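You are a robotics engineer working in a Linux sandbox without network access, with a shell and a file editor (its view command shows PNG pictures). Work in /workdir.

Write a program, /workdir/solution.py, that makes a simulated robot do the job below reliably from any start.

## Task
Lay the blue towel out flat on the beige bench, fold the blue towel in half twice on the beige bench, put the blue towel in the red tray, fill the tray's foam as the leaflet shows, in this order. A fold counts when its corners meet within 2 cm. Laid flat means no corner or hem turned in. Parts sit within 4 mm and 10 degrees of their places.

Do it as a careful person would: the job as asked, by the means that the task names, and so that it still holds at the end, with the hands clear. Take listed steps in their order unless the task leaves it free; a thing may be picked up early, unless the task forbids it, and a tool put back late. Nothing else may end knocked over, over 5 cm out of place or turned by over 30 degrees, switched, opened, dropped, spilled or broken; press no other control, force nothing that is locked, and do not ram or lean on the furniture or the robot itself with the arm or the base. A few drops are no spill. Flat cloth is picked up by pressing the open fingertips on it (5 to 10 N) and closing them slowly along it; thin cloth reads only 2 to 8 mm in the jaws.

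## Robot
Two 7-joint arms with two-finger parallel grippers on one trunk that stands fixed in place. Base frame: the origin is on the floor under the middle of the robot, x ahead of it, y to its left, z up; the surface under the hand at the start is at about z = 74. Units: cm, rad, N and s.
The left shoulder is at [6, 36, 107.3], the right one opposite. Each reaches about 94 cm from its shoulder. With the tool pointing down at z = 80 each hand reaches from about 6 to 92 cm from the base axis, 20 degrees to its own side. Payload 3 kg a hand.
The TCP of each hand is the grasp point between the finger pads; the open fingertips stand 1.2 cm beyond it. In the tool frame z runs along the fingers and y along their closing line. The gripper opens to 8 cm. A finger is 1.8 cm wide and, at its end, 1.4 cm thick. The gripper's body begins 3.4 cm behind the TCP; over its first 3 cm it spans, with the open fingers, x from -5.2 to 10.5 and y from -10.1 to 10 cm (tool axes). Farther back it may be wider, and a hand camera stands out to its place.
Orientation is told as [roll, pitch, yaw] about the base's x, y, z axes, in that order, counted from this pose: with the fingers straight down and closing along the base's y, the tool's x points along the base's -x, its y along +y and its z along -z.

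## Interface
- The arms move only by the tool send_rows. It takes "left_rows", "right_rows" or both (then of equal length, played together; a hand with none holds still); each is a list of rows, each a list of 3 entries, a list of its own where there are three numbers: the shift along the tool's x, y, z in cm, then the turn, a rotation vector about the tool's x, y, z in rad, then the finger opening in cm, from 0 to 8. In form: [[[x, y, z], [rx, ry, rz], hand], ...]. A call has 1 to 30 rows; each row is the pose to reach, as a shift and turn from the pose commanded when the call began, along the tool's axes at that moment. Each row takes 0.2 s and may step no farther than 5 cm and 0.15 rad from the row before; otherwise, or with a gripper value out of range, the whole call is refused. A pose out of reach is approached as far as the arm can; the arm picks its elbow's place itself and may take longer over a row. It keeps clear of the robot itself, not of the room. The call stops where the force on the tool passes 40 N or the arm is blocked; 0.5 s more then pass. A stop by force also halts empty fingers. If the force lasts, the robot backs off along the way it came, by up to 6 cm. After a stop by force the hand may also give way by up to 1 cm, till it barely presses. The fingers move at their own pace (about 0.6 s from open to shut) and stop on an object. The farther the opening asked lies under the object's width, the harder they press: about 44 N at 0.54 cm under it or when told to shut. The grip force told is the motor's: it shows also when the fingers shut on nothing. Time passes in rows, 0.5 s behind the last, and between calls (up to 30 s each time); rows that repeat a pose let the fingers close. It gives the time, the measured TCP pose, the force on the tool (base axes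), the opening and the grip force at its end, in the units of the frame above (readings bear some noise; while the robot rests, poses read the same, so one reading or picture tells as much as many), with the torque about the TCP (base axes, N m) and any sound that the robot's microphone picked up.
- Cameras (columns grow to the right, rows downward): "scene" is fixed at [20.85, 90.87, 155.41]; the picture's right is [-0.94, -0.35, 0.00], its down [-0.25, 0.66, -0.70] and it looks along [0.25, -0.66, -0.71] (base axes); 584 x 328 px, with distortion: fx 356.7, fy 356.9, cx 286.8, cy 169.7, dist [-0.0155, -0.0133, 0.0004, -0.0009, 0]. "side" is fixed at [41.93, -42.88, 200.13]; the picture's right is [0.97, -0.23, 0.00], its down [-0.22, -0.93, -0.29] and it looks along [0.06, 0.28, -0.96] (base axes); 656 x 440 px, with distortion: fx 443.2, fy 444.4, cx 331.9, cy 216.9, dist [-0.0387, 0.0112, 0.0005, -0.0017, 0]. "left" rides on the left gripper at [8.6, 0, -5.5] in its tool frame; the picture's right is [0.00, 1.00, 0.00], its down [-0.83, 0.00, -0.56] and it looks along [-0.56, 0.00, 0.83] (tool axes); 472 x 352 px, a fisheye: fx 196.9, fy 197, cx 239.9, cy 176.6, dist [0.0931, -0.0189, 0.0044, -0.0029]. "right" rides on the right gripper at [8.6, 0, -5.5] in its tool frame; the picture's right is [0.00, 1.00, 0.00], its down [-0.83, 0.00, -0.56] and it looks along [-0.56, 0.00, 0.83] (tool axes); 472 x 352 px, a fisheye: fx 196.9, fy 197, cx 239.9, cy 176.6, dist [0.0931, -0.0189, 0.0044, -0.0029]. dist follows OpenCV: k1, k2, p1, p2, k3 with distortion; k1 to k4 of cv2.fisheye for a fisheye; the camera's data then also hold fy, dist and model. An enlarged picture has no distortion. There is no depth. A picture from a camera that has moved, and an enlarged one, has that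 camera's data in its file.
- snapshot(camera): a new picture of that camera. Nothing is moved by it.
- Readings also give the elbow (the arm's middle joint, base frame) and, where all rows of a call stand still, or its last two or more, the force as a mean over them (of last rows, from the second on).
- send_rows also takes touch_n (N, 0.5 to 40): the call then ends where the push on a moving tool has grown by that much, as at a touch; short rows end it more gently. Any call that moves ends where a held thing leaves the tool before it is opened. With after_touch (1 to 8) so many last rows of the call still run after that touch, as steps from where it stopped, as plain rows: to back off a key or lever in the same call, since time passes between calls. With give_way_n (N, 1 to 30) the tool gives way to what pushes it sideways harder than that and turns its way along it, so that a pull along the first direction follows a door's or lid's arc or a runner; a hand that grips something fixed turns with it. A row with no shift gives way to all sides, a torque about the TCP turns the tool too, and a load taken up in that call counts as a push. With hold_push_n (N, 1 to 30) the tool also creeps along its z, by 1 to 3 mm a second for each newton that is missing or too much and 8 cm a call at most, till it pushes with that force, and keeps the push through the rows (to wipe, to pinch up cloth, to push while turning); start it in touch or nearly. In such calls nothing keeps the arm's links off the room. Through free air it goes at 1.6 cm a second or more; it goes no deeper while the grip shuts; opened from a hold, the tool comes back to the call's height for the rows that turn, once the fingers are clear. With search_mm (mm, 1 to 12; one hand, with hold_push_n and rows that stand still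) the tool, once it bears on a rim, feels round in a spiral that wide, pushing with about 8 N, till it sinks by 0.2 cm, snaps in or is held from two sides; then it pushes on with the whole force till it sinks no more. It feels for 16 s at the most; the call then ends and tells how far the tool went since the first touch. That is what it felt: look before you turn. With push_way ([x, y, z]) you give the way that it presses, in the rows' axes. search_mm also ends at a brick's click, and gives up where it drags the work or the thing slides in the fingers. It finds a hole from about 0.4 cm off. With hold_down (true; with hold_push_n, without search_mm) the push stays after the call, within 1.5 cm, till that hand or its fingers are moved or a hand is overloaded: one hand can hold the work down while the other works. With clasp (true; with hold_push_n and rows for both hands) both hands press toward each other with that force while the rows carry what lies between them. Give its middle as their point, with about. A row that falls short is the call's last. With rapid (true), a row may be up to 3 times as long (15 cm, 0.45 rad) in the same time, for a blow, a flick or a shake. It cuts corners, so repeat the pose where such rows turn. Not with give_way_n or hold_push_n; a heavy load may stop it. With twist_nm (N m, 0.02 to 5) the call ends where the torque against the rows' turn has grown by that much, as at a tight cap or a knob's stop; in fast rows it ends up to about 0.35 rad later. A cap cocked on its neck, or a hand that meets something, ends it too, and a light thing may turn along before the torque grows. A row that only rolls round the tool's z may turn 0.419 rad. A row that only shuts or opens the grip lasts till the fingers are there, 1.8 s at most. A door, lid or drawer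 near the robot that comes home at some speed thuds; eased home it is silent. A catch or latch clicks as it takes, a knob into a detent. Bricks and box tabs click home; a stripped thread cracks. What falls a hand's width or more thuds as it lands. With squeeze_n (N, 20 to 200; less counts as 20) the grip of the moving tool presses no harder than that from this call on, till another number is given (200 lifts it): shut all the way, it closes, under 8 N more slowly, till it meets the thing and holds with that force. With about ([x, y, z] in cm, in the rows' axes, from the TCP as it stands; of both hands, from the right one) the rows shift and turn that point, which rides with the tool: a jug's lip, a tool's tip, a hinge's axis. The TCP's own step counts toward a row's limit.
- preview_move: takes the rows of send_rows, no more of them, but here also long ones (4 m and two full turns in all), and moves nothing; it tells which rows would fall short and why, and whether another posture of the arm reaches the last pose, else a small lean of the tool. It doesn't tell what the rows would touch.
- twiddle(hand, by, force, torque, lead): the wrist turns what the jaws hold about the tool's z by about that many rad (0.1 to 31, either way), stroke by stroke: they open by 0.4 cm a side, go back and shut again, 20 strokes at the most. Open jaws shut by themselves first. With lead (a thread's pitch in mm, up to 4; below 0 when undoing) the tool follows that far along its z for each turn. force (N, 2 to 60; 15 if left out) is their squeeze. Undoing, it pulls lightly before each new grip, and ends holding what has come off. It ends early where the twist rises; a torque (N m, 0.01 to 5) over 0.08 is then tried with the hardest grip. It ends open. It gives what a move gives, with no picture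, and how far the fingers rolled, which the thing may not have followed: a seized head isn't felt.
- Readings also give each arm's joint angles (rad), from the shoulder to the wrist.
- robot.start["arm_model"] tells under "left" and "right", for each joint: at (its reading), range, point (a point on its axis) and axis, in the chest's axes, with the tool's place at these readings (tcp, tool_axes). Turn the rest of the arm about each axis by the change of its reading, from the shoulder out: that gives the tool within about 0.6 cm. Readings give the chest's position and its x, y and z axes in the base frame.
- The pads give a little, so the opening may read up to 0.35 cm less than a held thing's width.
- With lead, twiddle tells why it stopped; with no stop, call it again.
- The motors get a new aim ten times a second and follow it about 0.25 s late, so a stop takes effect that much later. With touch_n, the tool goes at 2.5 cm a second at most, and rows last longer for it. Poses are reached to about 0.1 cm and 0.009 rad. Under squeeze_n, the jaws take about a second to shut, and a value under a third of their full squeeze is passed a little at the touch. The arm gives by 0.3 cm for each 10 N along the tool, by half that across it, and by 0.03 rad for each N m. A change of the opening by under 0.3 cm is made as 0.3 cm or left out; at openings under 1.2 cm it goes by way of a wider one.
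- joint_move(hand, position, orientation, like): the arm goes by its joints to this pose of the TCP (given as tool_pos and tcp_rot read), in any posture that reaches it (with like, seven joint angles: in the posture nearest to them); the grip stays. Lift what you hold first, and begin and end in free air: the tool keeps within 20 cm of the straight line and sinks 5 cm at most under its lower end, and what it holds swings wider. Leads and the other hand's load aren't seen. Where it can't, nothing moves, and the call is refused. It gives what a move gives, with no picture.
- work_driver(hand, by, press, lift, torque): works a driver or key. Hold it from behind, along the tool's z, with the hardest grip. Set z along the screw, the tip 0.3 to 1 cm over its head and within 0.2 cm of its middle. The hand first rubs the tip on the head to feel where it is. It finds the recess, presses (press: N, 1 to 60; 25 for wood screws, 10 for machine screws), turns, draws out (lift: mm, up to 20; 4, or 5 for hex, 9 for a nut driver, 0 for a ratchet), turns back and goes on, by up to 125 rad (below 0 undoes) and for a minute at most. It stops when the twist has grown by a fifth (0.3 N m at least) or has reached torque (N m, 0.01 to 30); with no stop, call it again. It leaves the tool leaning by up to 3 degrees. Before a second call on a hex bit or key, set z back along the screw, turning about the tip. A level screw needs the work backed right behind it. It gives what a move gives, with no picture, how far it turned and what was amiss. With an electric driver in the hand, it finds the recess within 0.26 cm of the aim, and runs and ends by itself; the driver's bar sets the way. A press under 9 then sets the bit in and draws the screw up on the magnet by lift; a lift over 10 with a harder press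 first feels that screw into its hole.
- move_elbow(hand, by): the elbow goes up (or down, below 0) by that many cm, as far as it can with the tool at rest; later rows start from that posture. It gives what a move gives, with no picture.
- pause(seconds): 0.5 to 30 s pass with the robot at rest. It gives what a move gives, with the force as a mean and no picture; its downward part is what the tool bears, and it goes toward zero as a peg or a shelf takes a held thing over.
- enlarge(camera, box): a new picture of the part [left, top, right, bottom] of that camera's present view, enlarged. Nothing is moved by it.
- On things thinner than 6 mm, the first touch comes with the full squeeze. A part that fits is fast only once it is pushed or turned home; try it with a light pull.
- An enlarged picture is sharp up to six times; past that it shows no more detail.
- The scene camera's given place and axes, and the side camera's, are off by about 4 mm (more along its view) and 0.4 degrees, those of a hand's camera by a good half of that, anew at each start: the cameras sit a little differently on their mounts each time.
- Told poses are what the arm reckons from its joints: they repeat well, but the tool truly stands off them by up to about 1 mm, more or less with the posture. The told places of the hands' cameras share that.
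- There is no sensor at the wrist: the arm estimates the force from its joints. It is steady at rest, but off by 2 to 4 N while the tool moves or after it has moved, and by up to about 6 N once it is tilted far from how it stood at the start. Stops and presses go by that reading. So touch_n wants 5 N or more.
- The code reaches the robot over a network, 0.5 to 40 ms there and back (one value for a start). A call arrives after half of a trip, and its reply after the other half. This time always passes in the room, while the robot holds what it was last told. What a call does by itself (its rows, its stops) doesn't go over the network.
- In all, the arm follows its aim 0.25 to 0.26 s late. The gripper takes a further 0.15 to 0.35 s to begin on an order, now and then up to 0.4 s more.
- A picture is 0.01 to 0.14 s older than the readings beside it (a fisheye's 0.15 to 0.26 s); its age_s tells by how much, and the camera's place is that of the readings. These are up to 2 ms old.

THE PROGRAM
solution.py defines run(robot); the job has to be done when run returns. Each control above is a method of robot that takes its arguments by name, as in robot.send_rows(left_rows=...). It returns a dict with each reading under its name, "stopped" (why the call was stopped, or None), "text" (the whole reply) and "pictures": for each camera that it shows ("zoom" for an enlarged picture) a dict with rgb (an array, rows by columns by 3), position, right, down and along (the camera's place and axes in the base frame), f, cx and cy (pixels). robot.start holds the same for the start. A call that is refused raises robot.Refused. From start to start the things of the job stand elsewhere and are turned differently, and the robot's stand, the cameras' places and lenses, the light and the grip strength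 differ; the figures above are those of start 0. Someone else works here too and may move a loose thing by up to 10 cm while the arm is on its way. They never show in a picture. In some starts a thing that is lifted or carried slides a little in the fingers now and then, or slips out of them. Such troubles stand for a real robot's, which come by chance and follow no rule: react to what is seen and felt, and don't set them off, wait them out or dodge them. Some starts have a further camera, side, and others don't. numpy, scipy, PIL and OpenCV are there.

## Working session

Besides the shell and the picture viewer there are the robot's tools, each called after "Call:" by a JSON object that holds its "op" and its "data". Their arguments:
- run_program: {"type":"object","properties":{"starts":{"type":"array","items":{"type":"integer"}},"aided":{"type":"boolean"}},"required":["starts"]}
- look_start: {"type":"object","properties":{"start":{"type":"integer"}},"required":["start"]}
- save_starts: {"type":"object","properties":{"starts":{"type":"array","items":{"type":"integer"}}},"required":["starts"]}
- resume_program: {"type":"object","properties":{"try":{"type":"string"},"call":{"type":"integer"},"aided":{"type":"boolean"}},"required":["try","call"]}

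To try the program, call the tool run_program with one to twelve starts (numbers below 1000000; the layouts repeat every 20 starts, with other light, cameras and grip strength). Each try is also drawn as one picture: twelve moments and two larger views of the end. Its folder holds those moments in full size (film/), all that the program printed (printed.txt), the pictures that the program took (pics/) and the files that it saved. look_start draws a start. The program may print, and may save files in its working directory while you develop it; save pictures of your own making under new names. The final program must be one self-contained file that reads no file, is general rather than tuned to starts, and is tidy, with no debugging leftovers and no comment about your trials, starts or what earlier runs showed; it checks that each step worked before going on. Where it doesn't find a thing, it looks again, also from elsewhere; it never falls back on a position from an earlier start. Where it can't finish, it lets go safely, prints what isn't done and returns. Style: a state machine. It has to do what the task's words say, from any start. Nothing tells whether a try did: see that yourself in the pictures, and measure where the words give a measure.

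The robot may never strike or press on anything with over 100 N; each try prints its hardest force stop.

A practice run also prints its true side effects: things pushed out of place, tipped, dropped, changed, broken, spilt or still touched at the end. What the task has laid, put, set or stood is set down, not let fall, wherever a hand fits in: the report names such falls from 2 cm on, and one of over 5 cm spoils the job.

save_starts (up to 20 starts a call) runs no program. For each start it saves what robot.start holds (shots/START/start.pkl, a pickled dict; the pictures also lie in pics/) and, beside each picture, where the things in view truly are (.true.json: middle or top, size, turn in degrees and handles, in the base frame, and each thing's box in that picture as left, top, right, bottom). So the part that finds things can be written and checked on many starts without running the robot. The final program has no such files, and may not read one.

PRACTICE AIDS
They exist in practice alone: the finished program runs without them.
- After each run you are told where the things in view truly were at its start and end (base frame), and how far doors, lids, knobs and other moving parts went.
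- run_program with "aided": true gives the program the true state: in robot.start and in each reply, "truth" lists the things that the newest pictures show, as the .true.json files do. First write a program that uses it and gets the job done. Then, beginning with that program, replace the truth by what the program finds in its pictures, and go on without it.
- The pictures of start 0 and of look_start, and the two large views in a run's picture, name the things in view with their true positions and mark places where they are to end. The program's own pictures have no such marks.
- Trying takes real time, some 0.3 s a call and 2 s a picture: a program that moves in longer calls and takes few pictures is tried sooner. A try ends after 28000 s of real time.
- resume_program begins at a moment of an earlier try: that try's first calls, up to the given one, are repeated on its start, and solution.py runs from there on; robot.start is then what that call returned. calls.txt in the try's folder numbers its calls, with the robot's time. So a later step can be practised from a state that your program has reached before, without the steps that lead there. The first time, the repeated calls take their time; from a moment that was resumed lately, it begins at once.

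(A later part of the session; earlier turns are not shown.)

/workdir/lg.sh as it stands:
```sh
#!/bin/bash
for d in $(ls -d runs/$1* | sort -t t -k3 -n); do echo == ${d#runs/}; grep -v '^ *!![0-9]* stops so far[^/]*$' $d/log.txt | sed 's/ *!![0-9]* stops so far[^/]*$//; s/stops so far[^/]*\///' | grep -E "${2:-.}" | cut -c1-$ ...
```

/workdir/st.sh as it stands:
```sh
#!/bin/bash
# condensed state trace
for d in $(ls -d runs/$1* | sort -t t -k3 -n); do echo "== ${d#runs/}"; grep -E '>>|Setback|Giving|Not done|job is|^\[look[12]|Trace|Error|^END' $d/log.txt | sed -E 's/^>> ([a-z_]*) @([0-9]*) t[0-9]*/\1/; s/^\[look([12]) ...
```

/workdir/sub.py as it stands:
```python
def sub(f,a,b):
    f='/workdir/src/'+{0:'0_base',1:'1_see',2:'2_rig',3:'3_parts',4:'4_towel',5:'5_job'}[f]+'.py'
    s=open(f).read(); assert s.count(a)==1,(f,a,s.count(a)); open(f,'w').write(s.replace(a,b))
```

```bash
cd /workdir; cat runs/072_start204/log.txt | tail -5; for s in 202 207 217; do echo == $s; awk '/>> fold_twice/{c++} c==1{print}' runs/072_start$s/log.txt | grep -v 'pinned\|narrow\|shut' | cut -c1-170; done; ./lg.sh 072_start219 . 200;  ./lg.sh 072_start222 . 200
```

```text
    ~~~~~~~~~~~^^^^^^^^^^^^^^^^^^^^^^^^^^^^^^^^
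AttributeError: Can't get local object 'sabotage.<locals>.bad'

[end] #0 t0/0 (27.8 23.8 0.1) (33.8 15.9 1.3) (29.1 11.3 1.9) (16.4 31.3 3.1) 0.29 top 5.5 
END tray [0. 0.] 0.0 oil 68.33/-0.50/0 gre 39.35/-0.50/0 bit 53.67/-0.50/80 thr 75.60/-0.50/0 air 73.79/-0.50/0 ear 52.03/-0.50/-17
== 202
>> fold_twice @115 t227
  ledge 1.8451080241149427 [ 3.6 15.6  4.7  2.9  5.3]
  jut 2.09 edge -1.00
  !!121 stopped in row 12 (left hand): the held thing left the tool
  !!124 stopped in row 1 (right hand):  limit at 40 N
  !!128 stopped in row 4 (left hand): the held thing left the tool
 lifted [0.19, 0.27]
[lifted] #130 t252/753 (27.9 -3.5 0.8) (1.8 7.8 5.5) (1.7 7.3 4.8) (28.8 -2.6 0.4) 0.46 top 5.5 meet 1.3
[up] #132 t256/777 (3.6 2.7 4.1) (3.1 7.4 37.0) (3.0 6.9 36.3) (1.9 4.6 3.3) 0.07 top 37.0 MEET 4.7
[hung] #134 t260/800 (-2.9 2.5 -4.8) (-4.8 7.4 28.0) (-4.9 6.9 27.3) (-4.2 4.5 -5.7) 0.06 top 28.0 MEET 5.3
[drawn] #136 t265/837 (-2.8 1.2 -1.6) (26.2 7.4 3.9) (26.2 6.9 3.3) (-3.0 2.0 -1.0) 0.47 top 3.9 meet 0.9
  corner [ 1.15 -2.94]
[arc] #138 t270/868 (-2.5 1.2 -1.8) (6.6 7.4 10.9) (6.5 6.9 10.3) (-2.8 2.0 -1.3) 0.29 top 10.9 meet 0.9
   seen [-2.5   6.18]
[down] #141 t273/892 (-2.8 1.3 -1.7) (0.7 7.6 3.7) (0.6 7.0 3.0) (-2.9 2.0 -1.1) 0.28 top 3.7 MEET 7.2
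[open] #143 t278/919 (-2.6 1.2 -1.7) (-2.3 8.1 1.0) (-2.8 7.3 0.1) (-2.8 2.0 -1.2) 0.28 top 2.4 MEET 6.9
[look2] #146 t284/934 (-2.5 1.2 -1.8) (-2.8 7.0 0.5) (-2.8 7.2 -0.1) (-2.8 1.9 -1.3) 0.28 top 2.1 MEET 6.0
   neat False [15.18 19.76] area 296 fill 0.986 gap 1.3 groove 0.8 0.5 c [4.98 0.23] -0.03
STOP the second fold is not neat
Not done: fold it twice; put it in the tray; fill the foam; put the tray back
[end] #150 t288/940 (-2.5 1.2 -1.8) (-2.8 7.0 0.5) (-2.8 7.2 -0.1) (-2.8 1.9 -1.3) 0.28 top 2.1 MEET 6.0
END tray [ 0.  -6.9] -1.0 oil 86.17/-0.50/0 gre 86.94/-0.50/0 bit 82.68/-0.50/50 thr 66.43/-0.50/0 air 98.27/-0.50/0 ear 61.69/-0.50/-2
== 207
>> fold_twice @152 t295
  ledge -4.099406777183262 [4.  7.2 1.6 6.9 1.6]
  jut 1.91 edge -0.58
  !!158 stopped in row 8 (right hand): the held thing left the tool
  !!159 stopped in row 4 (left hand): the held thing left the tool
 lifted [0.18, 0.27]
[lifted] #166 t318/864 (2.0 12.2 4.4) (28.5 2.3 0.1) (27.1 1.7 0.1) (2.1 13.1 5.4) 0.44 top 5.4 meet 1.5
[up] #168 t322/889 (3.4 10.7 36.1) (0.8 9.6 3.1) (3.4 6.5 5.0) (3.5 11.7 37.0) 0.06 top 37.0 MEET 5.2
[hung] #170 t326/909 (-4.6 10.8 27.0) (-6.5 9.8 -6.0) (-4.3 6.9 -4.2) (-4.4 11.7 28.0) 0.05 top 28.0 MEET 4.8
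[drawn] #172 t331/945 (26.6 10.7 3.0) (-3.5 8.9 -1.2) (-3.2 6.2 -0.9) (26.8 11.7 3.9) 0.47 top 3.9 meet 2.7
  corner [ 0.8  -2.94]
[arc] #174 t335/975 (6.9 10.7 10.0) (-3.0 9.0 -2.1) (-2.9 6.3 -1.6) (6.9 11.7 10.9) 0.3 top 10.9 meet 2.7
   seen [-2.08 10.39]
[down] #177 t339/998 (1.0 10.9 2.8) (-4.3 9.2 0.1) (-3.6 6.3 0.0) (1.1 11.9 3.7) 0.3 top 3.7 MEET 7.3
[open] #179 t344/1028 (-2.2 11.0 0.2) (-3.5 9.1 -1.8) (-3.2 6.3 -1.4) (-2.6 11.2 0.3) 0.29 top 2.4 MEET 4.9
[look2] #182 t350/1039 (-2.2 11.0 0.3) (-3.5 9.1 -1.8) (-3.2 6.3 -1.4) (-2.6 11.2 0.3) 0.29 top 2.4 MEET 4.9
   neat False [15.44 19.32] area 293 fill 0.982 gap 1.5 groove 2.1 1.2 c [5.55 4.91] 0.01
STOP the second fold is not neat
Not done: fold it twice; put it in the tray; fill the foam; put the tray back
[end] #186 t353/1043 (-2.2 11.0 0.3) (-3.5 9.1 -1.8) (-3.2 6.3 -1.4) (-2.6 11.2 0.3) 0.29 top 2.4 MEET 4.9
END tray [ 0.3 -7.1] -1.0 oil 70.87/-0.50/0 gre 77.11/-0.50/0 bit 76.68/-0.50/-88 thr 66.59/-0.50/0 air 82.10/-0.50/0 ear 76.57/-0.50/1
== 217
>> fold_twice @106 t194
  ledge 0.18608301906212077 [ 0.2 12.   0.4  0.7  4.8]
  jut 1.82 edge -0.79
  !!112 stopped in row 12 (right hand): the held thing left the tool
 lifted [0.2, 0.26]
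[lifted] #120 t221/685 (1.9 7.5 4.5) (28.2 -3.9 0.1) (27.4 -4.8 0.1) (1.9 8.0 5.4) 0.45 top 5.4 meet 1.2
[up] #122 t224/710 (3.1 5.1 36.1) (1.2 5.0 2.6) (0.3 2.2 4.1) (3.2 5.5 36.9) 0.07 top 36.9 MEET 4.4
[hung] #124 t228/731 (-4.7 5.1 27.2) (-5.4 4.7 -6.3) (-6.4 2.0 -4.8) (-4.5 5.7 28.0) 0.06 top 28.0 MEET 4.2
[drawn] #126 t233/766 (26.5 5.1 3.1) (-3.5 1.4 -0.9) (-3.1 -0.2 -0.4) (26.6 5.5 3.9) 0.48 top 3.9 meet 1.6
  corner [ 0.38 -2.94]
[arc] #128 t238/800 (6.7 5.1 10.1) (-3.4 1.4 -1.1) (-3.1 -0.2 -0.6) (6.8 5.6 11.0) 0.29 top 11.0 meet 1.6
   seen [-1.91  1.78]
[down] #131 t241/825 (1.3 2.4 2.9) (-4.1 1.4 -0.3) (-3.4 -0.2 0.0) (1.4 3.0 3.6) 0.26 top 3.6 MEET 5.8
[open] #133 t246/856 (-1.5 1.6 0.7) (-3.9 1.3 -0.8) (-3.4 -0.2 -0.3) (-1.6 1.3 1.1) 0.27 top 2.1 MEET 2.6
[look2] #136 t253/873 (-1.5 1.7 0.8) (-3.7 1.3 -1.2) (-3.2 -0.2 -0.8) (-1.5 1.3 1.1) 0.26 top 2.0 MEET 2.5
   neat False [15.78 17.1 ] area 272 fill 1.009 gap 1.5 groove 0.8 0.0 c [ 5.08 -2.37] 0.12
STOP the second fold is not neat
Not done: fold it twice; put it in the tray; fill the foam; put the tray back
[end] #140 t257/878 (-1.5 1.7 0.8) (-3.7 1.3 -1.2) (-3.2 -0.2 -0.8) (-1.5 1.3 1.1) 0.26 top 2.0 MEET 2.5
END tray [ 0.1 -6.7] -1.0 oil 78.77/-0.50/0 gre 68.57/-0.50/0 bit 80.08/-0.50/-89 thr 65.14/-0.50/0 air 91.55/-0.50/0 ear 54.12/-0.50/16
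== 072_start219
  fallen oil [53.57 46.   74.    1.61] 0.54 False
take l thr 2.3 [58.3 24.3 77.8  0.6 -0.   0. ] -0.3 set -0.04 2.21
  fallen air [56.53 17.59 74.    1.56] 0.57 False
  fallen air [54.52 20.49 74.   -0.53] 0.55 False
  fallen air [56.12 17.61 74.    1.37] 0.57 False
  fallen air [54.56 20.47 74.   -0.52] 0.56 False
take l air 0.8 [56.2 19.5 77.2  1.6 -0.3  0. ] -0.3 set -0.06 2.02
room -0.24463654170204752
room -0.8592099977290946
  fallen air [54.06 48.92 74.    2.15] 0.52 False
  fallen oil [50.49 48.09 74.    0.61] 0.52 False
take l oil 2.2 [53.6 50.8 78.3  0.4 -0.2  0.7] 0.4 
  fallen air [43.02 28.77 74.   -0.29] 0.56 False
take l air 4.1 [44.8 28.2 77.2 -0.1  0.   0. ] -0.1 
take l bit 1.7 [66.6 30.1 77.2  0.2 -0.   0.3] 0.2 
  fallen air [42.92 28.3  74.   -0.09] 0.82 True
  fallen oil [55.46 51.03 74.   -2.86] 0.60 False
  fallen bit [67.73 29.96 74.   -2.99] 0.88 True
  fallen bit [67.91 29.84 74.   -2.99] 0.72 True
  side bit False -1.2 1.3 [64.45 29.31 75.45 -2.99  0.   -0.    7.1 ] [62.82 19.42 75.45 -1.57  0.    0.    7.1 ] set 0.06 5.36
  fallen bit [62.57 22.9  74.   -1.56] 0.71 True
  side bit False -0.4 -1.9 [62.61 19.4  75.45 -1.56  0.    0.    7.1 ] [58.82 55.42 75.45 -0.79  0.    0.    7.1 ] set 0.02 5.36
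  fallen bit [55.89 57.9  74.   -0.8 ] 0.83 True
  side bit False 0.2 0.8 [58.34 55.4  75.45 -0.8   0.    0.    7.1 ] [62.82 19.42 75.45 -1.57  0.    0.    7.1 ] set 0.09 5.36
  fallen bit [62.9  22.86 74.   -1.58] 0.80 True
SETBACK the bit case does not stay standing
   T oil [50.8, 49.5, 75.6] t90 y108.0 gre [66.3, 45.3, 75.8] t0 y-50.0 bit [63.1, 20.9, 75.1] t90 y-1.0 thr [55.0, 29.5, 77.5] t0 y15.0 air [45.4, 28.2, 75.1] t90 y84.0 ear [57.6, 39.5, 76.0] t0 y71.
  fallen bit [62.61 22.87 74.   -1.59] 0.66 True
  fallen air [43.01 28.28 74.   -0.09] 0.85 True
  fallen oil [54.88 50.37 74.   -2.87] 0.60 False
  fallen bit [62.67 22.87 74.   -1.59] 0.73 True
  fallen air [60.5  19.08 74.    0.1 ] 0.63 True
  fallen bit [62.88 22.85 74.   -1.58] 0.82 True
  side bit False -2.3 -1.9 [62.84 19.35 75.45 -1.58  0.   -0.    7.1 ] [58.82 55.42 75.45 -0.79  0.    0.    7.1 ] set -0.03 5.36
  fallen bit [56.13 57.87 74.   -0.78] 0.83 True
  side bit False 2.1 -1.1 [58.61 55.41 75.45 -0.78  0.    0.    7.1 ] [58.82 55.42 75.45 -0.79  0.    0.    7.1 ] set -0.03 5.36
  fallen bit [56.18 57.75 74.   -0.79] 0.83 True
  side bit False 2.0 -1.1 [58.65 55.27 75.45 -0.79  0.    0.    7.1 ] [58.82 55.42 75.45 -0.79  0.    0.    7.1 ] set -0.01 5.36
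  fallen bit [56.24 57.84 74.   -0.79] 0.83 True
  fallen air [48.44 49.29 74.    0.36] 0.60 True
SETBACK the bit case does not stay standing
   T oil [50.7, 49.5, 75.6] t90 y108.0 gre [66.3, 45.3, 75.8] t0 y-50.0 bit [57.9, 56.5, 75.1] t90 y44.0 thr [55.0, 29.5, 77.5] t0 y15.0 air [45.4, 28.2, 75.1] t90 y84.0 ear [57.6, 39.5, 76.0] t0 y71.
  fallen air [45.15 28.19 74.    3.13] 0.66 True
take l thr 3.2 [54.8 29.4 77.8 -0.   0.   0. ] -0.0 
  fallen thr [52.95 29.83 74.   -0.02] 0.57 False
take l ear 0.8 [57.4 39.6 77.  -1.9  0.3 -0.1] -1.9 
  fallen thr [52.74 29.27 74.   -0.01] 0.69 True
  fallen air [43.06 28.28 74.   -0.09] 0.86 True
  fallen ear [56.85 38.26 74.    1.27] 0.72 True
  fallen bit [56.17 57.83 74.   -0.78] 0.67 False
  fallen oil [54.95 50.24 74.   -2.89] 0.60 False
  fallen ear [56.83 38.28 74.    1.26] 0.74 True
  fallen bit [56.2  57.87 74.   -0.79] 0.68 False
  fallen thr [52.84 29.26 74.   -0.02] 0.67 True
  side thr True 2.0 1.4 [56.34 29.2  75.69 -0.02  0.01  0.8   4.1 ] [54.82 23.42 75.69 -1.57  0.8   0.    4.1 ] set -0.17 2.18
  fallen air [43.54 28.23 74.   -0.11] 0.64 True
  fallen ear [56.95 38.22 74.    1.27] 0.80 True
  fallen oil [55.31 49.67 74.   -2.97] 0.55 False
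  side ear False -1.9 -2.6 [57.97 41.57 75.45  1.27 -0.    0.    4.36] [46.82 31.42 75.45  1.57 -0.    0.    4.36] set 1.86 2.58
  fallen air [43.03 28.5  74.   -0.13] 0.53 False
SETBACK the earplug case is not where it was
   T oil [50.7, 49.5, 75.6] t90 y108.0 gre [66.3, 45.3, 75.8] t0 y-50.0 bit [57.9, 56.5, 75.1] t90 y44.0 thr [54.9, 23.4, 77.5] t0 y-80.0 air [45.4, 28.4, 75.0] t90 y84.0 ear [46.6, 30.6, 76.2] t127 y
  fallen air [42.98 28.47 74.   -0.14] 0.54 False
  fallen bit [56.14 57.81 74.   -0.8 ] 0.67 False
  fallen oil [54.86 50.31 74.   -2.88] 0.61 False
  fallen bit [56.17 57.81 74.   -0.8 ] 0.67 False
  fallen air [43.07 28.35 74.   -0.19] 0.74 True
  fallen ear [46.27 29.01 74.    1.55] 0.73 True
  fallen air [54.25 49.48 74.   -3.01] 0.56 False
  fallen bit [56.04 57.79 74.   -0.8 ] 0.71 True
  fallen oil [54.88 50.72 74.   -2.83] 0.56 False
  fallen bit [56.16 57.94 74.   -0.8 ] 0.68 True
  fallen bit [56.15 57.83 74.   -0.79] 0.83 True
  side bit False 0.6 -1.1 [58.61 55.34 75.45 -0.79  0.    0.    7.1 ] [58.82 55.42 75.45 -0.79  0.    0.    7.1 ] set 0.08 5.36
  fallen bit [56.19 57.76 74.   -0.8 ] 0.83 True
  side bit False 0.5 -1.1 [58.61 55.24 75.45 -0.8   0.    0.    7.1 ] [58.82 55.42 75.45 -0.79  0.    0.    7.1 ] set 0.03 5.36
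  fallen bit [56.11 57.73 74.   -0.79] 0.83 True
  side bit False 0.4 -1.1 [58.56 55.23 75.45 -0.79  0.    0.    7.1 ] [58.82 55.42 75.45 -0.79  0.    0.    7.1 ] set 0.04 5.36
  fallen bit [56.14 57.72 74.   -0.79] 0.83 True
SETBACK the bit case does not stay standing
   T oil [50.7, 49.4, 75.6] t90 y107.0 gre [66.3, 45.3, 75.8] t0 y-50.0 bit [57.8, 56.5, 75.1] t90 y44.0 thr [54.9, 23.4, 77.5] t0 y-80.0 air [45.4, 28.4, 75.0] t90 y84.0 ear [46.6, 30.6, 76.2] t127 y
   T oil [50.7, 49.4, 75.6] t90 y107.0 gre [66.3, 45.3, 75.8] t0 y-50.0 bit [57.8, 56.5, 75.1] t90 y44.0 thr [54.9, 23.4, 77.5] t0 y-80.0 air [45.4, 28.4, 75.0] t90 y84.0 ear [46.6, 30.6, 76.2] t127 y
[end] #261 t438/794 (32.5 26.8 0.1) (37.0 21.3 2.2) (30.7 12.9 0.1) (17.0 34.0 0.2) 0.3 top 5.8 
END tray [0. 0.] 0.0 oil 85.94/-3.20/0 gre 69.61/-0.50/0 bit 85.05/-1.50/-46 thr 53.29/-0.50/0 air 65.47/-1.60/0 ear 52.17/-0.30/-1
== 072_start222
  fallen oil [62.95 27.81 74.   -0.84] 0.53 False
  fallen air [60.77 28.75 74.   -2.59] 0.60 False
take l oil 2.5 [66.3 24.  78.3 -2.1  0.6 -0.4] 0.3 set -0.03 3.12
  fallen air [57.15 27.52 74.    0.25] 0.57 False
take l air 2.2 [58.9 28.  77.2  0.2 -0.   0. ] 0.0 set 0.03 2.0
take l gre 1.6 [46.5 27.2 76.7  0.4 -0.   0. ] 0.3 set 0.01 4.77
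  fallen air [45.21 49.47 74.   -1.26] 0.51 False
  fallen oil [42.19 47.14 74.    0.28] 0.52 False
take l oil 1.6 [46.2 47.9 78.3  0.4 -0.2  0.7] 0.4 
  fallen air [63.48 32.98 74.    0.01] 0.57 False
take l air 2.6 [65.3 33.  77.2  0.  -0.   0. ] 0.0   !!60 the left wrist leant on something, up to 44 N / hardest press of base, trunk or arm so far: 38 N / stopped in row 7 (left hand): the arm was b
topple a move was cut short
  !!61 hardest press of base, trunk or arm so far: 38 N
  !!62 the left wrist leant on something, up to 4 N / hardest press of base, trunk or arm so far: 38 N
  !!63 the left wrist leant on something, up to 47 N / hardest press of base, trunk or arm so far: 47 N / stopped in row 8 (left hand): the arm was blocked (
set 1.22 2.0
  !!64 hardest press of base, trunk or arm so far: 47 N
  !!65 hardest press of base, trunk or arm so far: 47 N
  !!66 hardest press of base, trunk or arm so far: 47 N
  !!67 hardest press of base, trunk or arm so far: 47 N
  !!68 hardest press of base, trunk or arm so far: 47 N
  !!69 hardest press of base, trunk or arm so far: 47 N
  !!70 hardest press of base, trunk or arm so far: 47 N
  !!71 hardest press of base, trunk or arm so far: 47 N
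take l bit 3.0 [60.3 52.3 77.2 -0.7  0.   0. ] -0.7   !!73 hardest press of base, trunk or arm so far: 47 N
  !!74 hardest press of base, trunk or arm so far: 47 N
  !!75 hardest press of base, trunk or arm so far: 47 N
  !!76 hardest press of base, trunk or arm so far: 47 N
  !!77 hardest press of base, trunk or arm so far: 47 N
  !!78 hardest press of base, trunk or arm so far: 47 N
  !!79 hardest press of base, trunk or arm so far: 47 N
  fallen air [62.71 33.13 74.    0.04] 0.78 True
  fallen oil [48.4  48.47 74.   -2.81] 0.63 False
  fallen air [62.77 33.15 74.    0.04] 0.87 True
  !!84 hardest press of base, trunk or arm so far: 47 N
  !!85 hardest press of base, trunk or arm so far: 47 N
  fallen air [63.02 33.02 74.    0.03] 0.82 True
  side air False 0.7 -0.5 [66.52 33.12 75.45  0.03 -0.    0.    3.86] [63.2  23.91 75.45 -1.57  0.    0.    3.86]   !!87 hardest press of base, trunk or arm so far: 47 N
  !!88 hardest press of base, trunk or arm so far: 47 N
  !!89 hardest press of base, trunk or arm so far: 47 N
  !!90 hardest press of base, trunk or arm so far: 47 N
  !!91 hardest press of base, trunk or arm so far: 47 N / stopped in row 3 (left hand): the force on the tool changed by as much as was asked; the commanded 
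set 0.00 1.98
  !!92 hardest press of base, trunk or arm so far: 47 N
  !!93 hardest press of base, trunk or arm so far: 47 N
  !!94 hardest press of base, trunk or arm so far: 47 N
  !!95 hardest press of base, trunk or arm so far: 47 N
  fallen air [63.26 27.57 74.   -1.58] 0.86 True
  side air True 3.0 -0.3 [63.23 24.07 75.69 -1.58  0.8  -0.01  3.86] [63.2  23.91 75.69 -1.57  0.8   0.    3.86]   !!97 hardest press of base, trunk or arm so far: 47 N
  !!98 hardest press of base, trunk or arm so far: 47 N
  !!99 hardest press of base, trunk or arm so far: 47 N
  !!100 hardest press of base, trunk or arm so far: 47 N
  !!101 hardest press of base, trunk or arm so far: 47 N
  !!102 hardest press of base, trunk or arm so far: 47 N / stopped in row 5 (left hand): the force on the tool changed by as much as was asked; the commanded 
set -0.18 1.98
  !!103 hardest press of base, trunk or arm so far: 47 N
  !!104 hardest press of base, trunk or arm so far: 47 N
  !!105 hardest press of base, trunk or arm so far: 47 N
  !!106 hardest press of base, trunk or arm so far: 47 N
found; lost []
   T oil [44.1, 47.1, 75.6] t90 y-69.0 gre [51.5, 59.9, 75.8] t0 y137.0 bit [60.3, 52.1, 76.1] t0 y132.0 thr [51.2, 35.4, 77.5] t0 y131.0 air [63.2, 23.7, 76.1] t0 y-48.0 ear [58.2, 38.8, 76.0] t0 y-3
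  !!108 hardest press of base, trunk or arm so far: 47 N
take l thr 3.2 [51.  35.5 77.8 -0.   0.   0. ] -0.0   !!110 hardest press of base, trunk or arm so far: 47 N
  !!111 hardest press of base, trunk or arm so far: 47 N
  !!112 hardest press of base, trunk or arm so far: 47 N
  !!113 hardest press of base, trunk or arm so far: 47 N
  !!114 hardest press of base, trunk or arm so far: 47 N
  !!115 hardest press of base, trunk or arm so far: 47 N
  !!116 hardest press of base, trunk or arm so far: 47 N
  !!117 hardest press of base, trunk or arm so far: 47 N
  fallen thr [49.17 35.63 74.   -0.02] 0.67 True
take l ear 1.5 [58.1 38.9 77.  -0.   0.   0.3] -0.0   !!119 hardest press of base, trunk or arm so far: 47 N
  !!120 hardest press of base, trunk or arm so far: 47 N
  !!121 hardest press of base, trunk or arm so far: 47 N
  !!122 hardest press of base, trunk or arm so far: 47 N
  !!123 hardest press of base, trunk or arm so far: 47 N
  !!124 hardest press of base, trunk or arm so far: 47 N
  !!125 hardest press of base, trunk or arm so far: 47 N
  fallen thr [48.97 35.71 74.   -0.  ] 0.69 True
  fallen ear [59.17 38.9  74.    3.1 ] 0.80 True
  fallen air [61.8  26.13 74.   -1.  ] 0.54 False
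  fallen thr [49.04 35.65 74.   -0.01] 0.69 True
  fallen ear [59.25 38.83 74.    3.11] 0.80 True
  fallen oil [48.42 48.47 74.   -2.81] 0.63 False
  fallen air [61.91 25.99 74.   -1.  ] 0.54 False
  !!130 hardest press of base, trunk or arm so far: 47 N
  !!131 hardest press of base, trunk or arm so far: 47 N
  fallen thr [49.12 35.58 74.   -0.01] 0.67 True
  fallen ear [59.29 38.74 74.    3.11] 0.82 True
  fallen air [62.65 25.64 74.   -1.68] 0.59 True
  side thr False 1.9 0.7 [52.62 35.55 75.45 -0.01  0.    0.    4.1 ] [55.2  23.91 75.45 -1.57  0.    0.    4.1 ]   !!133 hardest press of base, trunk or arm so far: 47 N
  !!134 hardest press of base, trunk or arm so far: 47 N
  !!135 hardest press of base, trunk or arm so far: 47 N
  !!136 hardest press of base, trunk or arm so far: 47 N
  !!137 hardest press of base, trunk or arm so far: 47 N / stopped in row 4 (left hand): the force on the tool changed by as much as was asked; the commanded 
set -0.09 2.18
  !!138 hardest press of base, trunk or arm so far: 47 N
  !!139 hardest press of base, trunk or arm so far: 47 N
  !!140 hardest press of base, trunk or arm so far: 47 N
  !!141 hardest press of base, trunk or arm so far: 47 N
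  fallen thr [55.12 27.36 74.   -1.57] 0.68 True
  side thr True 1.2 0.9 [55.12 23.86 75.69 -1.57  0.8   0.    4.1 ] [55.2  23.91 75.69 -1.57  0.8   0.    4.1 ]   !!143 hardest press of base, trunk or arm so far: 47 N
  !!144 hardest press of base, trunk or arm so far: 47 N
  !!145 hardest press of base, trunk or arm so far: 47 N
  !!146 hardest press of base, trunk or arm so far: 47 N
  !!147 hardest press of base, trunk or arm so far: 47 N
  !!148 hardest press of base, trunk or arm so far: 47 N / stopped in row 5 (left hand): the force on the tool changed by as much as was asked; the commanded 
set -0.07 2.2
  !!149 hardest press of base, trunk or arm so far: 47 N
  !!150 hardest press of base, trunk or arm so far: 47 N
  !!151 hardest press of base, trunk or arm so far: 47 N
  !!152 hardest press of base, trunk or arm so far: 47 N
  !!154 hardest press of base, trunk or arm so far: 47 N
  !!155 hardest press of base, trunk or arm so far: 47 N
  fallen ear [59.38 38.69 74.    3.11] 0.80 True
  side ear False 1.8 -0.8 [55.88 38.81 75.45 -3.18 -0.   -0.    4.36] [63.2  35.91 75.45 -1.57  0.    0.    4.36]   !!157 hardest press of base, trunk or arm so far: 47 N
  !!158 hardest press of base, trunk or arm so far: 47 N
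  !!159 hardest press of base, trunk or arm so far: 47 N
  !!160 hardest press of base, trunk or arm so far: 47 N
  !!161 hardest press of base, trunk or arm so far: 47 N / stopped in row 4 (left hand): the force on the tool changed by as much as was asked; the commanded 
set -0.07 2.57
  !!162 hardest press of base, trunk or arm so far: 47 N
  !!163 hardest press of base, trunk or arm so far: 47 N
  !!164 hardest press of base, trunk or arm so far: 47 N
  !!165 hardest press of base, trunk or arm so far: 47 N
  fallen ear [63.33 39.37 74.   -1.57] 0.78 True
  side ear True -0.1 -0.6 [63.34 35.87 75.69 -1.57  0.8   0.    4.36] [63.2  35.91 75.69 -1.57  0.8   0.    4.36]   !!167 hardest press of base, trunk or arm so far: 47 N
  !!168 hardest press of base, trunk or arm so far: 47 N
  !!169 hardest press of base, trunk or arm so far: 47 N
  !!170 hardest press of base, trunk or arm so far: 47 N
  !!171 hardest press of base, trunk or arm so far: 47 N
  !!172 hardest press of base, trunk or arm so far: 47 N / stopped in row 5 (left hand): the force on the tool changed by as much as was asked; the commanded 
set -0.14 2.57
  !!173 hardest press of base, trunk or arm so far: 47 N
  !!174 hardest press of base, trunk or arm so far: 47 N
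  !!175 hardest press of base, trunk or arm so far: 47 N
  !!176 hardest press of base, trunk or arm so far: 47 N
found; lost []
   T oil [44.1, 47.1, 75.6] t90 y-69.0 gre [51.5, 59.9, 75.8] t0 y137.0 bit [60.3, 52.1, 76.1] t0 y132.0 thr [55.3, 23.9, 77.5] t0 y34.0 air [63.2, 23.7, 76.1] t0 y-48.0 ear [63.2, 36.1, 76.0] t0 y90.
   T oil [44.1, 47.1, 75.6] t90 y-69.0 gre [51.5, 59.9, 75.8] t0 y137.0 bit [60.3, 52.1, 76.1] t0 y132.0 thr [55.3, 23.9, 77.5] t0 y34.0 air [63.2, 23.7, 76.1] t0 y-48.0 ear [63.2, 36.1, 76.0] t0 y90.
[end] #178 t311/579 (22.9 16.1 0.1) (28.9 10.7 2.3) (22.1 2.7 0.1) (7.5 22.8 0.1) 0.33 top 5.6 
END tray [0. 0.] 0.0 oil 78.70/-3.20/0 gre 76.96/-0.50/0 bit 75.83/-0.50/42 thr 48.90/-0.50/0 air 55.96/-0.50/0 ear 52.85/-0.50/0
```

```bash
cd /workdir; grep -l 'turn_out' runs/*/log.txt | tr '\n' ' '; ls tmp | head -50; grep -l "def turn_out" -r . --include=*.py | head; for r in 061 062 063 064 065 066 067 068; do ./st.sh $r 400 | grep -v '^$'; done 2>/dev/null
```

```text
runs/066_start183/log.txt runs/066_start195/log.txt 4_towel_classic.py
4_towel_margin.py
4_towel_nipmid.py
4_towel_nipsquare.py
4_towel_twist.py
4_towel_zigzag.py
a.png
b.png
count
ed1.py
ed2.py
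m_left.png
m_right.png
m_scene.png
m_side.png
noslip.txt
o1.txt
o2.txt
sol016.py
src_059
src_069
src_071
t.py
t_f179.py
t_fake.py
t_ik.py
t_lines.py
t_place.py
t_reach.py
v.py
./tmp/ed1.py
== 061_start164
survey clear mr spread draw_out fold_once <0.6> fold_twice <1.3> stow <1.3> <3.1> dock fill { a move was cut short} dock fill tidy The job is done. 
== 061_start165
survey clear mr spread draw_out fold_once <0.4> fold_twice <1.7> stow <1.7> <4.2> dock fill tidy The job is done. 
== 061_start171
survey clear mr spread draw_out fold_once <0.5> fold_twice <1.6> stow <1.6> <2.9> dock fill tidy The job is done. 
== 061_start173
survey clear mr spread draw_out draw_out fold_once <0.5> fold_twice <2.9> stow <2.9> <3.0> dock fill tidy The job is done. 
== 061_start178
survey clear take l ear 1.9 [47.3 24.6 77. -0.8 0. 0. ] -1.6 { the earplug case is not in the fingers} clear mr spread spread { a hand missed the towel} mr shake_out spread shake_out spread spread draw_out { a move was cut short} mr draw_out fold_once <0.9> fold_twice <1.4> stow <2.7> dock { a move was cut short} dock { a move was cut short} dock { a move was cut short} dock { a move was cut short
== 061_start179
survey clear mr spread shake_out spread spread shake_out spread shake_out spread { a hand missed the towel} mr spread shake_out spread draw_out spread draw_out spread draw_out spread draw_out spread draw_out fold_once <1.1> fold_twice <1.6> stow <1.6> <3.5> { the towel does not lie folded in the tray} mr shake_out { a hand missed the towel} mr spread shake_out { a hand missed the towel} mr Giving 
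== 062_start164
<1.5> 
== 063_start164
<4.2> 
== 064_start164
 
== 065_start164
<1.2> 
== 066_start183
survey clear mr spread shake_out spread spread draw_out fold_once <1.1> fold_twice <0.8> turn_out <0.8> <1.8> stow { a move was cut short} mr spread { the towel is not in sight} mr { the towel is not in sight} mr { the towel is not in sight} mr { the towel is not in sight} mr { the towel is not in sight} mr { the towel is not in sight} mr { the towel is not in sight} mr { the towel is not in sight
== 066_start191
survey clear mr spread draw_out fold_once <0.4> fold_twice { it found no way there; nothing moved} mr spread spread { a hand missed the towel} mr draw_out draw_out spread draw_out fold_once <3.0> fold_twice { it found no way there; nothing moved} mr Giving up on 'spread'. Giving up on 'tidy'. Not done: lay the towel flat; fold it twice; put it in the tray; fill the foam; put the tray back 
== 066_start192
survey clear mr spread draw_out fold_once <0.6> fold_twice { a hand missed the towel} mr spread draw_out spread draw_out fold_once <1.2> fold_twice { a hand missed the towel} mr spread { a hand missed the towel} mr Giving up on 'spread'. Giving up on 'tidy'. Not done: lay the towel flat; fold it twice; put it in the tray; fill the foam; put the tray back 
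== 066_start195
survey clear mr spread draw_out fold_once <0.7> fold_twice <1.7> turn_out <7.5> stow { a move was cut short} mr spread { the towel is not in sight} mr { the towel is not in sight} mr { the towel is not in sight} mr { the towel is not in sight} mr { the towel is not in sight} mr { the towel is not in sight} mr { the towel is not in sight} mr { the towel is not in sight} mr { the towel is not in sig
== 066_start197
survey clear { a move was cut short} clear { not found standing: threadlock bottle} clear { not found standing: threadlock bottle} clear { not found standing: threadlock bottle} clear { not found standing: threadlock bottle} clear { not found standing: threadlock bottle} clear { not found standing: threadlock bottle} clear { not found standing: threadlock bottle} Giving up on 'clear'. Giving up on
== 066_start198
survey clear mr spread { the towel is not in sight} mr { the towel is not in sight} mr { the towel is not in sight} mr { the towel is not in sight} mr { the towel is not in sight} mr { the towel is not in sight} mr { the towel is not in sight} mr { the towel is not in sight} mr { the towel is not in sight} mr { the towel is not in sight} mr { the towel is not in sight} mr { the towel is not in sig
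== 067_start164
<1.3> <0.7> 
== 068_start164
<1.3> <1.9> 
```

```bash
cd /workdir; grep -A32 "def turn_out" tmp/ed1.py | cut -c1-200; for r in 062 063 065 067 068; do echo "== $r"; cat runs/${r}_start164/log.txt | cut -c1-170 | grep -v '^END'; done; for s in 183 195; do echo == $s;  awk '/>> turn_out/{c=1} c{print; if(++n>16) exit}' runs/066_start$s/log.txt | cut -c1-170; done
```

```text
a=s.index('    def turn_out'); b=s.index('    def stow')
s=s[:a]+'''    def ledge(self, wish):
        """The y, near to a wish, at which both hands have room to take the folded towel at the bench's edge."""
        obstacles, options = self.bench.obstacles(), []
        for y in self.bench.tray[1] + np.arange(24, 46):
            grips = {h: pinning(h, vec(self.bench.edge + 1.3, y + SIGN[h] * 7.6, BENCH_Z), 0, TILT, 4.3) for h in HANDS}
            margins = [margin for h in HANDS for margin in ((norm(stretch_of(h, grips[h])) - 24) / 2, room(grips[h], obstacles))]
            options.append((min(*margins, 2) - 0.03 * abs(y - wish), y, margins))
        print('  ledge', max(options)[1] - wish, np.round(max(options)[2], 1)) #DEV
        return max(options)[1]

    def turn_out(self, rim):
        """Slides the folded towel round under all four fingertips till the side with its four hems juts over the bench's edge."""
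        rig, box = self.rig, Rectangle(rim)
        goal = vec(self.bench.edge + box.size[1] / 2 - 2.1, self.ledge(box.centre[1] + 5))
        for twist, gap in ((0, 8), (-0.3, 8), (-0.6, 6), (0.3, 8), (-0.9, 6)):
            places = [pair(box.centre + (goal - box.centre) * k, PRESS_Z + 0.5 + 0.7 * SPLAY, 11.5, SPLAY, turn=twist + heading(box.v) * (1 - k))
                      for k in np.linspace(0, 1, 11)]
            paths = {h: [filled(way(grip=gap), place[h]) for place in places] for h in HANDS}
            grasps = {h: paths[h][0] for h in HANDS}
            approach = self.approach(grasps)
            if max(norm(stretch_of(h, grasps[h])) for h in HANDS) < 71 and rig.feasible(**{h: approach[h] + paths[h][::2] for h in HANDS}):
                break
            print('  not', twist, [round(norm(stretch_of(h, grasps[h])), 1) for h in HANDS], getattr(rig, 'preview', '')[:200]) #DEV
        else:
            raise Setback("the folded towel is out of reach")
        rig.move(**approach)
        self.press(grasps)
        rig.rub(step=0.8, hold=1, **{h: paths[h][1:] for h in HANDS})
        print(' slid', twist, [rig.force[h] for h in HANDS]) #DEV
        self.centre = goal

'''+s[b:]
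open('/workdir/src/4_towel.py','w').write(s)
sub(4,'TILTS = {"left": 0, "right": 0.33}','TILT = 0.33\nTILTS = {"left": 0, "right": TILT}')
sub(4,'dict.fromkeys(HANDS, TILTS["right"])','dict.fromkeys(HANDS, TILT)')
sub(4,'self.sweep(held(9.4, 93, span), step=2, hold=3)','self.sweep(held(8.5, 93, span), step=2, hold=3)')
sub(4,'((9.4, 91), (8.2, 88.8),','((8.5, 91), (7.8, 88.8),')
# ---- job
sub(5,'''    "stow": (6, "make_room"),
''','''    "turn_out": (6, "make_room"),
    "stow": (6, "make_room"),
''')
sub(5,'''        if box.size[1] > 30 and area(self.rim) > 750 and near < 1 and self.tried[-2:] != ["draw_out"] * 2:''',
--
    def turn_out(self):
        bench = self.bench
        if norm(bench.berth()[:2] - bench.tray[:2]) > 1.5:
            bench.slide_tray(bench.berth())
            need(self.look(2), "the folded towel was disturbed")
        self.towel.turn_out(self.rim)
        need(self.look(2) or V.get('lax'), "the folded towel has fanned out")
        return "stow"

    def stow(self):
        bench = self.bench
        self.towel.stow(self.rim)
        self.look(2)
''')
sub(5,'''        need(inside.max() < 0.5 and grooves(self.towel.scene, self.rim, 2.2) < 6, "the towel does not lie folded in the tray")
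        self.done.add(STEPS[2])
''','''        need(inside.max() < 5, "the towel is not in the tray")
        if inside.max() < 0.5 and grooves(self.towel.scene, self.rim, 2.2) < 6:
            self.done.add(STEPS[2])
''')
== 062
True every row is in reach
  press [(0.07, 2), (0.13, 4)][pressed] #5 t232/26 (26.5 8.3 1.6) (26.0 7.7 0.1) (25.8 7.4 0.3) (27.1 7.6 0.6) 0.26 top 1.8 MEET 1.3
{'left': array([2. , 0.1, 3.6]), 'right': array([2.4, 0.6, 2.6])}
[drag] #7 t233/40 (23.8 7.9 1.3) (24.0 7.5 0.1) (23.8 7.2 0.2) (24.3 7.3 0.7) 0.25 top 1.8 MEET 0.8
{'left': array([ 1.9, -0.9,  3. ]), 'right': array([3.4, 0.4, 4. ])}
[drag] #9 t235/57 (17.9 7.7 1.4) (18.1 7.2 0.1) (17.8 7.0 0.3) (18.2 7.0 0.7) 0.25 top 1.8 MEET 0.8
{'left': array([ 2.3, -1. ,  1.1]), 'right': array([2.7, 0. , 3.6])}
[drag] #11 t240/97 (-2.0 10.4 1.0) (-0.5 9.8 0.1) (-1.2 9.8 0.1) (-1.6 9.5 0.6) 0.26 top 2.3 MEET 1.6
[look2] #14 t247/110 (-2.0 10.3 1.0) (-0.6 9.8 0.1) (-1.2 9.9 0.2) (-1.6 9.5 0.7) 0.26 top 1.9 MEET 1.5
   neat True [17.45 16.91] area 295 fill 1.000 gap 0.4 groove 0.0 0.0 c [6.1 6.5] 0.06
[end] #14 t247/110 (-2.0 10.3 1.0) (-0.6 9.8 0.1) (-1.2 9.9 0.2) (-1.6 9.5 0.7) 0.26 top 1.9 MEET 1.5
== 063
  press [(0.24, 3)] slid [1.2 0.1 0.8]
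[look2] #9 t237/44 (-0.8 10.5 0.5) (15.5 8.3 0.1) (11.4 7.3 0.1) (7.5 6.7 0.6) 0.35 top 3.7 meet 4.2
   neat False [22.57 16.69] area 367 fill 0.975 gap 2.7 groove 7.8 6.8 c [10.79  5.55] 0.58
[look2] #25 t260/79 (-0.8 10.5 0.5) (15.5 8.3 0.1) (11.4 7.3 0.1) (7.5 6.7 0.6) 0.35 top 3.7 meet 4.2
   neat False [22.57 16.77] area 369 fill 0.975 gap 2.7 groove 7.8 6.8 c [10.72  5.66] 0.59
  !!29 stopped in row 1 (right hand):  limit at 40 N
ABORT a move was cut short
[end] #29 t268/88 (-0.8 10.5 0.5) (15.5 8.3 0.1) (11.4 7.3 0.1) (7.5 6.7 0.6) 0.35 top 3.7 meet 4.2
== 065
  press [(0.12, 2), (0.14, 3)][look2] #20 t264/143 (-2.1 15.1 1.1) (-2.0 14.9 0.0) (-2.4 14.8 0.2) (-2.2 14.5 0.8) 0.27 top 1.5 MEET 0.6
   neat True [17.02 16.92] area 289 fill 1.004 gap 0.3 groove 0.0 0.0 c [ 5.74 11.22] 0.04
@20 t264
  press [(0.22, 4), (0.16, 5)] lifted [0.42, 0.46]
[lifted] #31 t278/206 (2.3 15.8 5.3) (2.6 15.1 3.6) (2.6 15.1 3.9) (2.0 15.2 5.4) 0.21 top 5.4 MEET 0.8
  span 14.1 [-1  4]
[hung] #37 t288/277 (29.2 -13.8 19.7) (29.0 -14.6 18.0) (29.0 -14.6 18.3) (29.0 -14.5 19.9) 0.08 top 20.0 MEET 0.9
[down] #40 t295/324 (13.5 -13.7 3.6) (13.2 -14.5 2.0) (13.3 -14.4 2.3) (13.3 -14.3 3.9) 0.21 top 4.1 MEET 0.9
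[look2] #44 t303/358 (9.9 -13.6 1.7) (10.8 -14.4 0.5) (10.3 -14.2 0.5) (9.6 -14.4 1.4) 0.25 top 2.7 MEET 1.2
   neat True [16.93 17.15] area 290 fill 0.999 gap 0.4 groove 0.0 0.0 c [ 18.11 -18.19] 0.02
[end] #44 t303/358 (9.9 -13.6 1.7) (10.8 -14.4 0.5) (10.3 -14.2 0.5) (9.6 -14.4 1.4) 0.25 top 2.7 MEET 1.2
== 067
variant 0 {'sb': 3.0}
[look2] #14 t245/48 (26.8 8.0 0.9) (26.0 7.7 0.1) (25.8 7.4 0.3) (27.1 7.6 0.6) 0.26 top 2.0 MEET 1.3
   neat True [16.71 16.91] area 284 fill 1.004 gap 0.8 groove 0.0 0.0 c [23.18  6.22] -0.51
@14 t245
  press [(0.26, 6), (0.28, 7)][pinned] #18 t251/67 (26.8 7.9 1.0) (26.0 7.7 0.1) (25.8 7.4 0.3) (27.1 7.6 0.6) 0.26 top 1.8 MEET 1.4
  !!19 stopped in row 12 (right hand): the held thing left the tool
[narrow] #21 t257/109 (26.0 7.7 1.0) (26.0 7.7 0.1) (25.8 7.4 0.3) (27.0 7.5 0.7) 0.24 top 1.9 MEET 1.1
[shut] #24 t264/149 (26.0 7.3 1.1) (26.3 7.5 0.1) (26.3 7.1 0.3) (27.5 7.3 0.7) 0.24 top 2.1 MEET 1.4
 lifted [0.84, 0.68]
[lifted] #27 t266/162 (26.6 7.0 1.0) (27.0 7.2 0.1) (26.8 6.9 0.3) (28.0 7.0 0.7) 0.21 top 4.7 MEET 1.4
  span 15.0 [ 0  1  4 12]
[hung] #35 t276/219 (29.5 -14.0 3.5) (27.5 -13.9 2.3) (27.6 -14.2 1.9) (29.6 -13.5 2.0) 0.06 top 19.5 MEET 2.2
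[down] #38 t282/253 (27.0 -14.1 1.4) (26.8 -13.9 0.5) (27.1 -14.2 0.7) (27.5 -13.9 1.1) 0.22 top 3.7 MEET 0.7
[open] #40 t286/280 (26.8 -14.1 1.4) (26.5 -13.9 0.5) (26.8 -14.2 0.7) (27.2 -14.0 1.1) 0.25 top 2.7 MEET 0.7
[look2] #43 t294/299 (26.5 -14.0 1.4) (26.3 -13.8 0.5) (26.8 -14.1 0.7) (27.0 -13.8 1.1) 0.26 top 2.0 MEET 0.7
   neat True [17.   16.85] area 287 fill 1.004 gap 0.3 groove 0.0 0.0 c [ 18.3  -18.14] 0.03
[end] #43 t294/299 (26.5 -14.0 1.4) (26.3 -13.8 0.5) (26.8 -14.1 0.7) (27.0 -13.8 1.1) 0.26 top 2.0 MEET 0.7
== 068
variant 1 {'sb': 2.2}
[look2] #14 t245/43 (26.8 8.0 0.9) (26.0 7.7 0.1) (25.8 7.4 0.3) (27.1 7.6 0.6) 0.26 top 2.0 MEET 1.3
   neat True [16.84 17.04] area 288 fill 1.004 gap 0.8 groove 0.0 0.0 c [23.44  6.32] -0.51
@14 t245
  press [(0.25, 6), (0.29, 8)][pinned] #18 t250/61 (26.8 7.9 1.0) (26.0 7.7 0.1) (25.8 7.4 0.3) (27.1 7.6 0.6) 0.26 top 1.8 MEET 1.3
[narrow] #20 t254/82 (26.1 7.8 1.0) (25.8 7.7 0.1) (25.8 7.4 0.3) (26.8 7.5 0.7) 0.25 top 1.9 MEET 1.0
[shut] #23 t257/105 (26.5 7.7 1.0) (26.0 7.7 0.1) (26.0 7.3 0.3) (27.1 7.4 0.7) 0.24 top 2.2 MEET 1.2
 lifted [0.38, 0.68]
[lifted] #26 t259/120 (27.0 7.6 1.0) (26.5 7.5 0.1) (26.5 7.2 0.3) (27.5 7.2 0.7) 0.21 top 4.7 MEET 1.1
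  span 14.5 [-1  1  6]
[hung] #33 t268/195 (29.5 -13.1 2.8) (27.5 -14.3 2.3) (27.8 -14.3 1.8) (29.8 -13.8 2.0) 0.07 top 19.2 MEET 2.3
[down] #36 t274/244 (28.5 -13.9 1.5) (26.8 -14.1 0.5) (27.6 -14.4 0.7) (28.6 -14.3 1.3) 0.23 top 3.1 MEET 1.8
[open] #38 t283/304 (28.2 -13.9 1.5) (26.6 -14.1 0.5) (27.5 -14.3 0.7) (28.5 -14.3 1.3) 0.24 top 2.2 MEET 1.8
[look2] #41 t291/321 (28.0 -13.9 1.5) (26.5 -14.1 0.5) (27.3 -14.3 0.7) (28.3 -14.3 1.3) 0.25 top 2.2 MEET 1.9
   neat True [17.11 16.95] area 291 fill 1.002 gap 0.2 groove 0.0 0.0 c [ 19.72 -18.36] 0.01
[end] #41 t291/321 (28.0 -13.9 1.5) (26.5 -14.1 0.5) (27.3 -14.3 0.7) (28.3 -14.3 1.3) 0.25 top 2.2 MEET 1.9
== 183
>> turn_out @162 t309
[look2] #176 t331/1190 (29.0 3.9 1.5) (28.5 4.2 1.7) (28.9 3.6 0.1) (28.4 3.5 0.7) 0.26 top 1.8 MEET 0.8
   neat True [17.07 16.92] area 290 fill 1.002 gap 0.6 groove 0.0 0.0 c [24.14  1.58] -0.35
  ledge 2.6757861660793925 [3.8 5.5 8.4 2.8]
  not 0 [55.3, 73.6] every row is in reach
  press [(0.16, 4), (0.25, 6)] slid -0.3 [array([ 3. , -0.6,  3.1]), array([ 2.9, -1.1,  4.4])]
[look2] #188 t357/1283 (-1.1 12.1 0.5) (-1.6 13.6 0.4) (15.0 4.4 0.1) (0.2 10.9 0.6) 0.29 top 3.1 meet 1.8
   neat False [16.95 18.92] area 321 fill 1.002 gap 5.8 groove 5.5 4.7 c [10.2   3.69] 0.48
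>> stow @188 t357
  !!192 stopped in row 1 (right hand):  limit at 40 N
Setback in 'stow': a move was cut short
>> make_room @196 t370
>> assess @215 t404
[look0] #218 t410/1381 (-1.1 12.0 0.5) (-1.8 13.5 0.4) (15.0 4.4 0.1) (0.2 10.9 0.6) 0.3 top 3.0 meet 1.8
   neat False [17.02 18.96] area 323 fill 1.001 gap 5.9 groove 5.7 4.8 c [10.03  3.8 ] 0.47
>> spread @218 t410
  hem 2.7 [array([13.2, 12.7,  1.1, -1.1,  0. ,  0. ]), array([15.6, -5.4,  1.1,  0.9, -0. ,  0. ])]
== 195
>> turn_out @111 t203
  ledge 1.0221862492098976 [ 1.3 15.3  4.1  1.3]
  press [(0.17, 4), (0.12, 5)] slid 0 [array([ 0. , -0.3, -0.9]), array([ 2.2, -0.1,  3.2])]
[look2] #123 t230/913 (13.0 -3.6 0.1) (1.2 1.8 0.1) (-0.4 5.0 0.1) (20.5 -3.8 0.9) 0.36 top 2.9 meet 7.5
   neat False [20.81 17.92] area 390 fill 1.045 gap 4.6 groove 7.1 6.4 c [14.62 -5.14] -0.74
>> stow @123 t230
  !!127 stopped in row 1 (left hand):  limit at 40 N
Setback in 'stow': a move was cut short
>> make_room @131 t244
>> assess @135 t251
[look0] #138 t256/964 (13.0 -3.6 0.1) (1.2 1.8 0.1) (-0.4 5.1 0.1) (20.5 -3.8 0.9) 0.36 top 2.6 meet 7.5
   neat False [18.82 19.99] area 391 fill 1.038 gap 3.6 groove 6.2 5.3 c [14.48 -5.31] 0.70
>> spread @138 t256
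  hem 2.7 [array([ 3.2, -1.5,  1.1,  0.4, -0. ,  0. ]), array([27.2, -5.5,  1.1,  2.3, -0. , -0. ])]
  press [(0.43, 14), (0.36, 8)] lifted [0.35, 0.27]
  span 29.0 [-1 -1  3  1  4  3  5]
>> assess @155 t298
```

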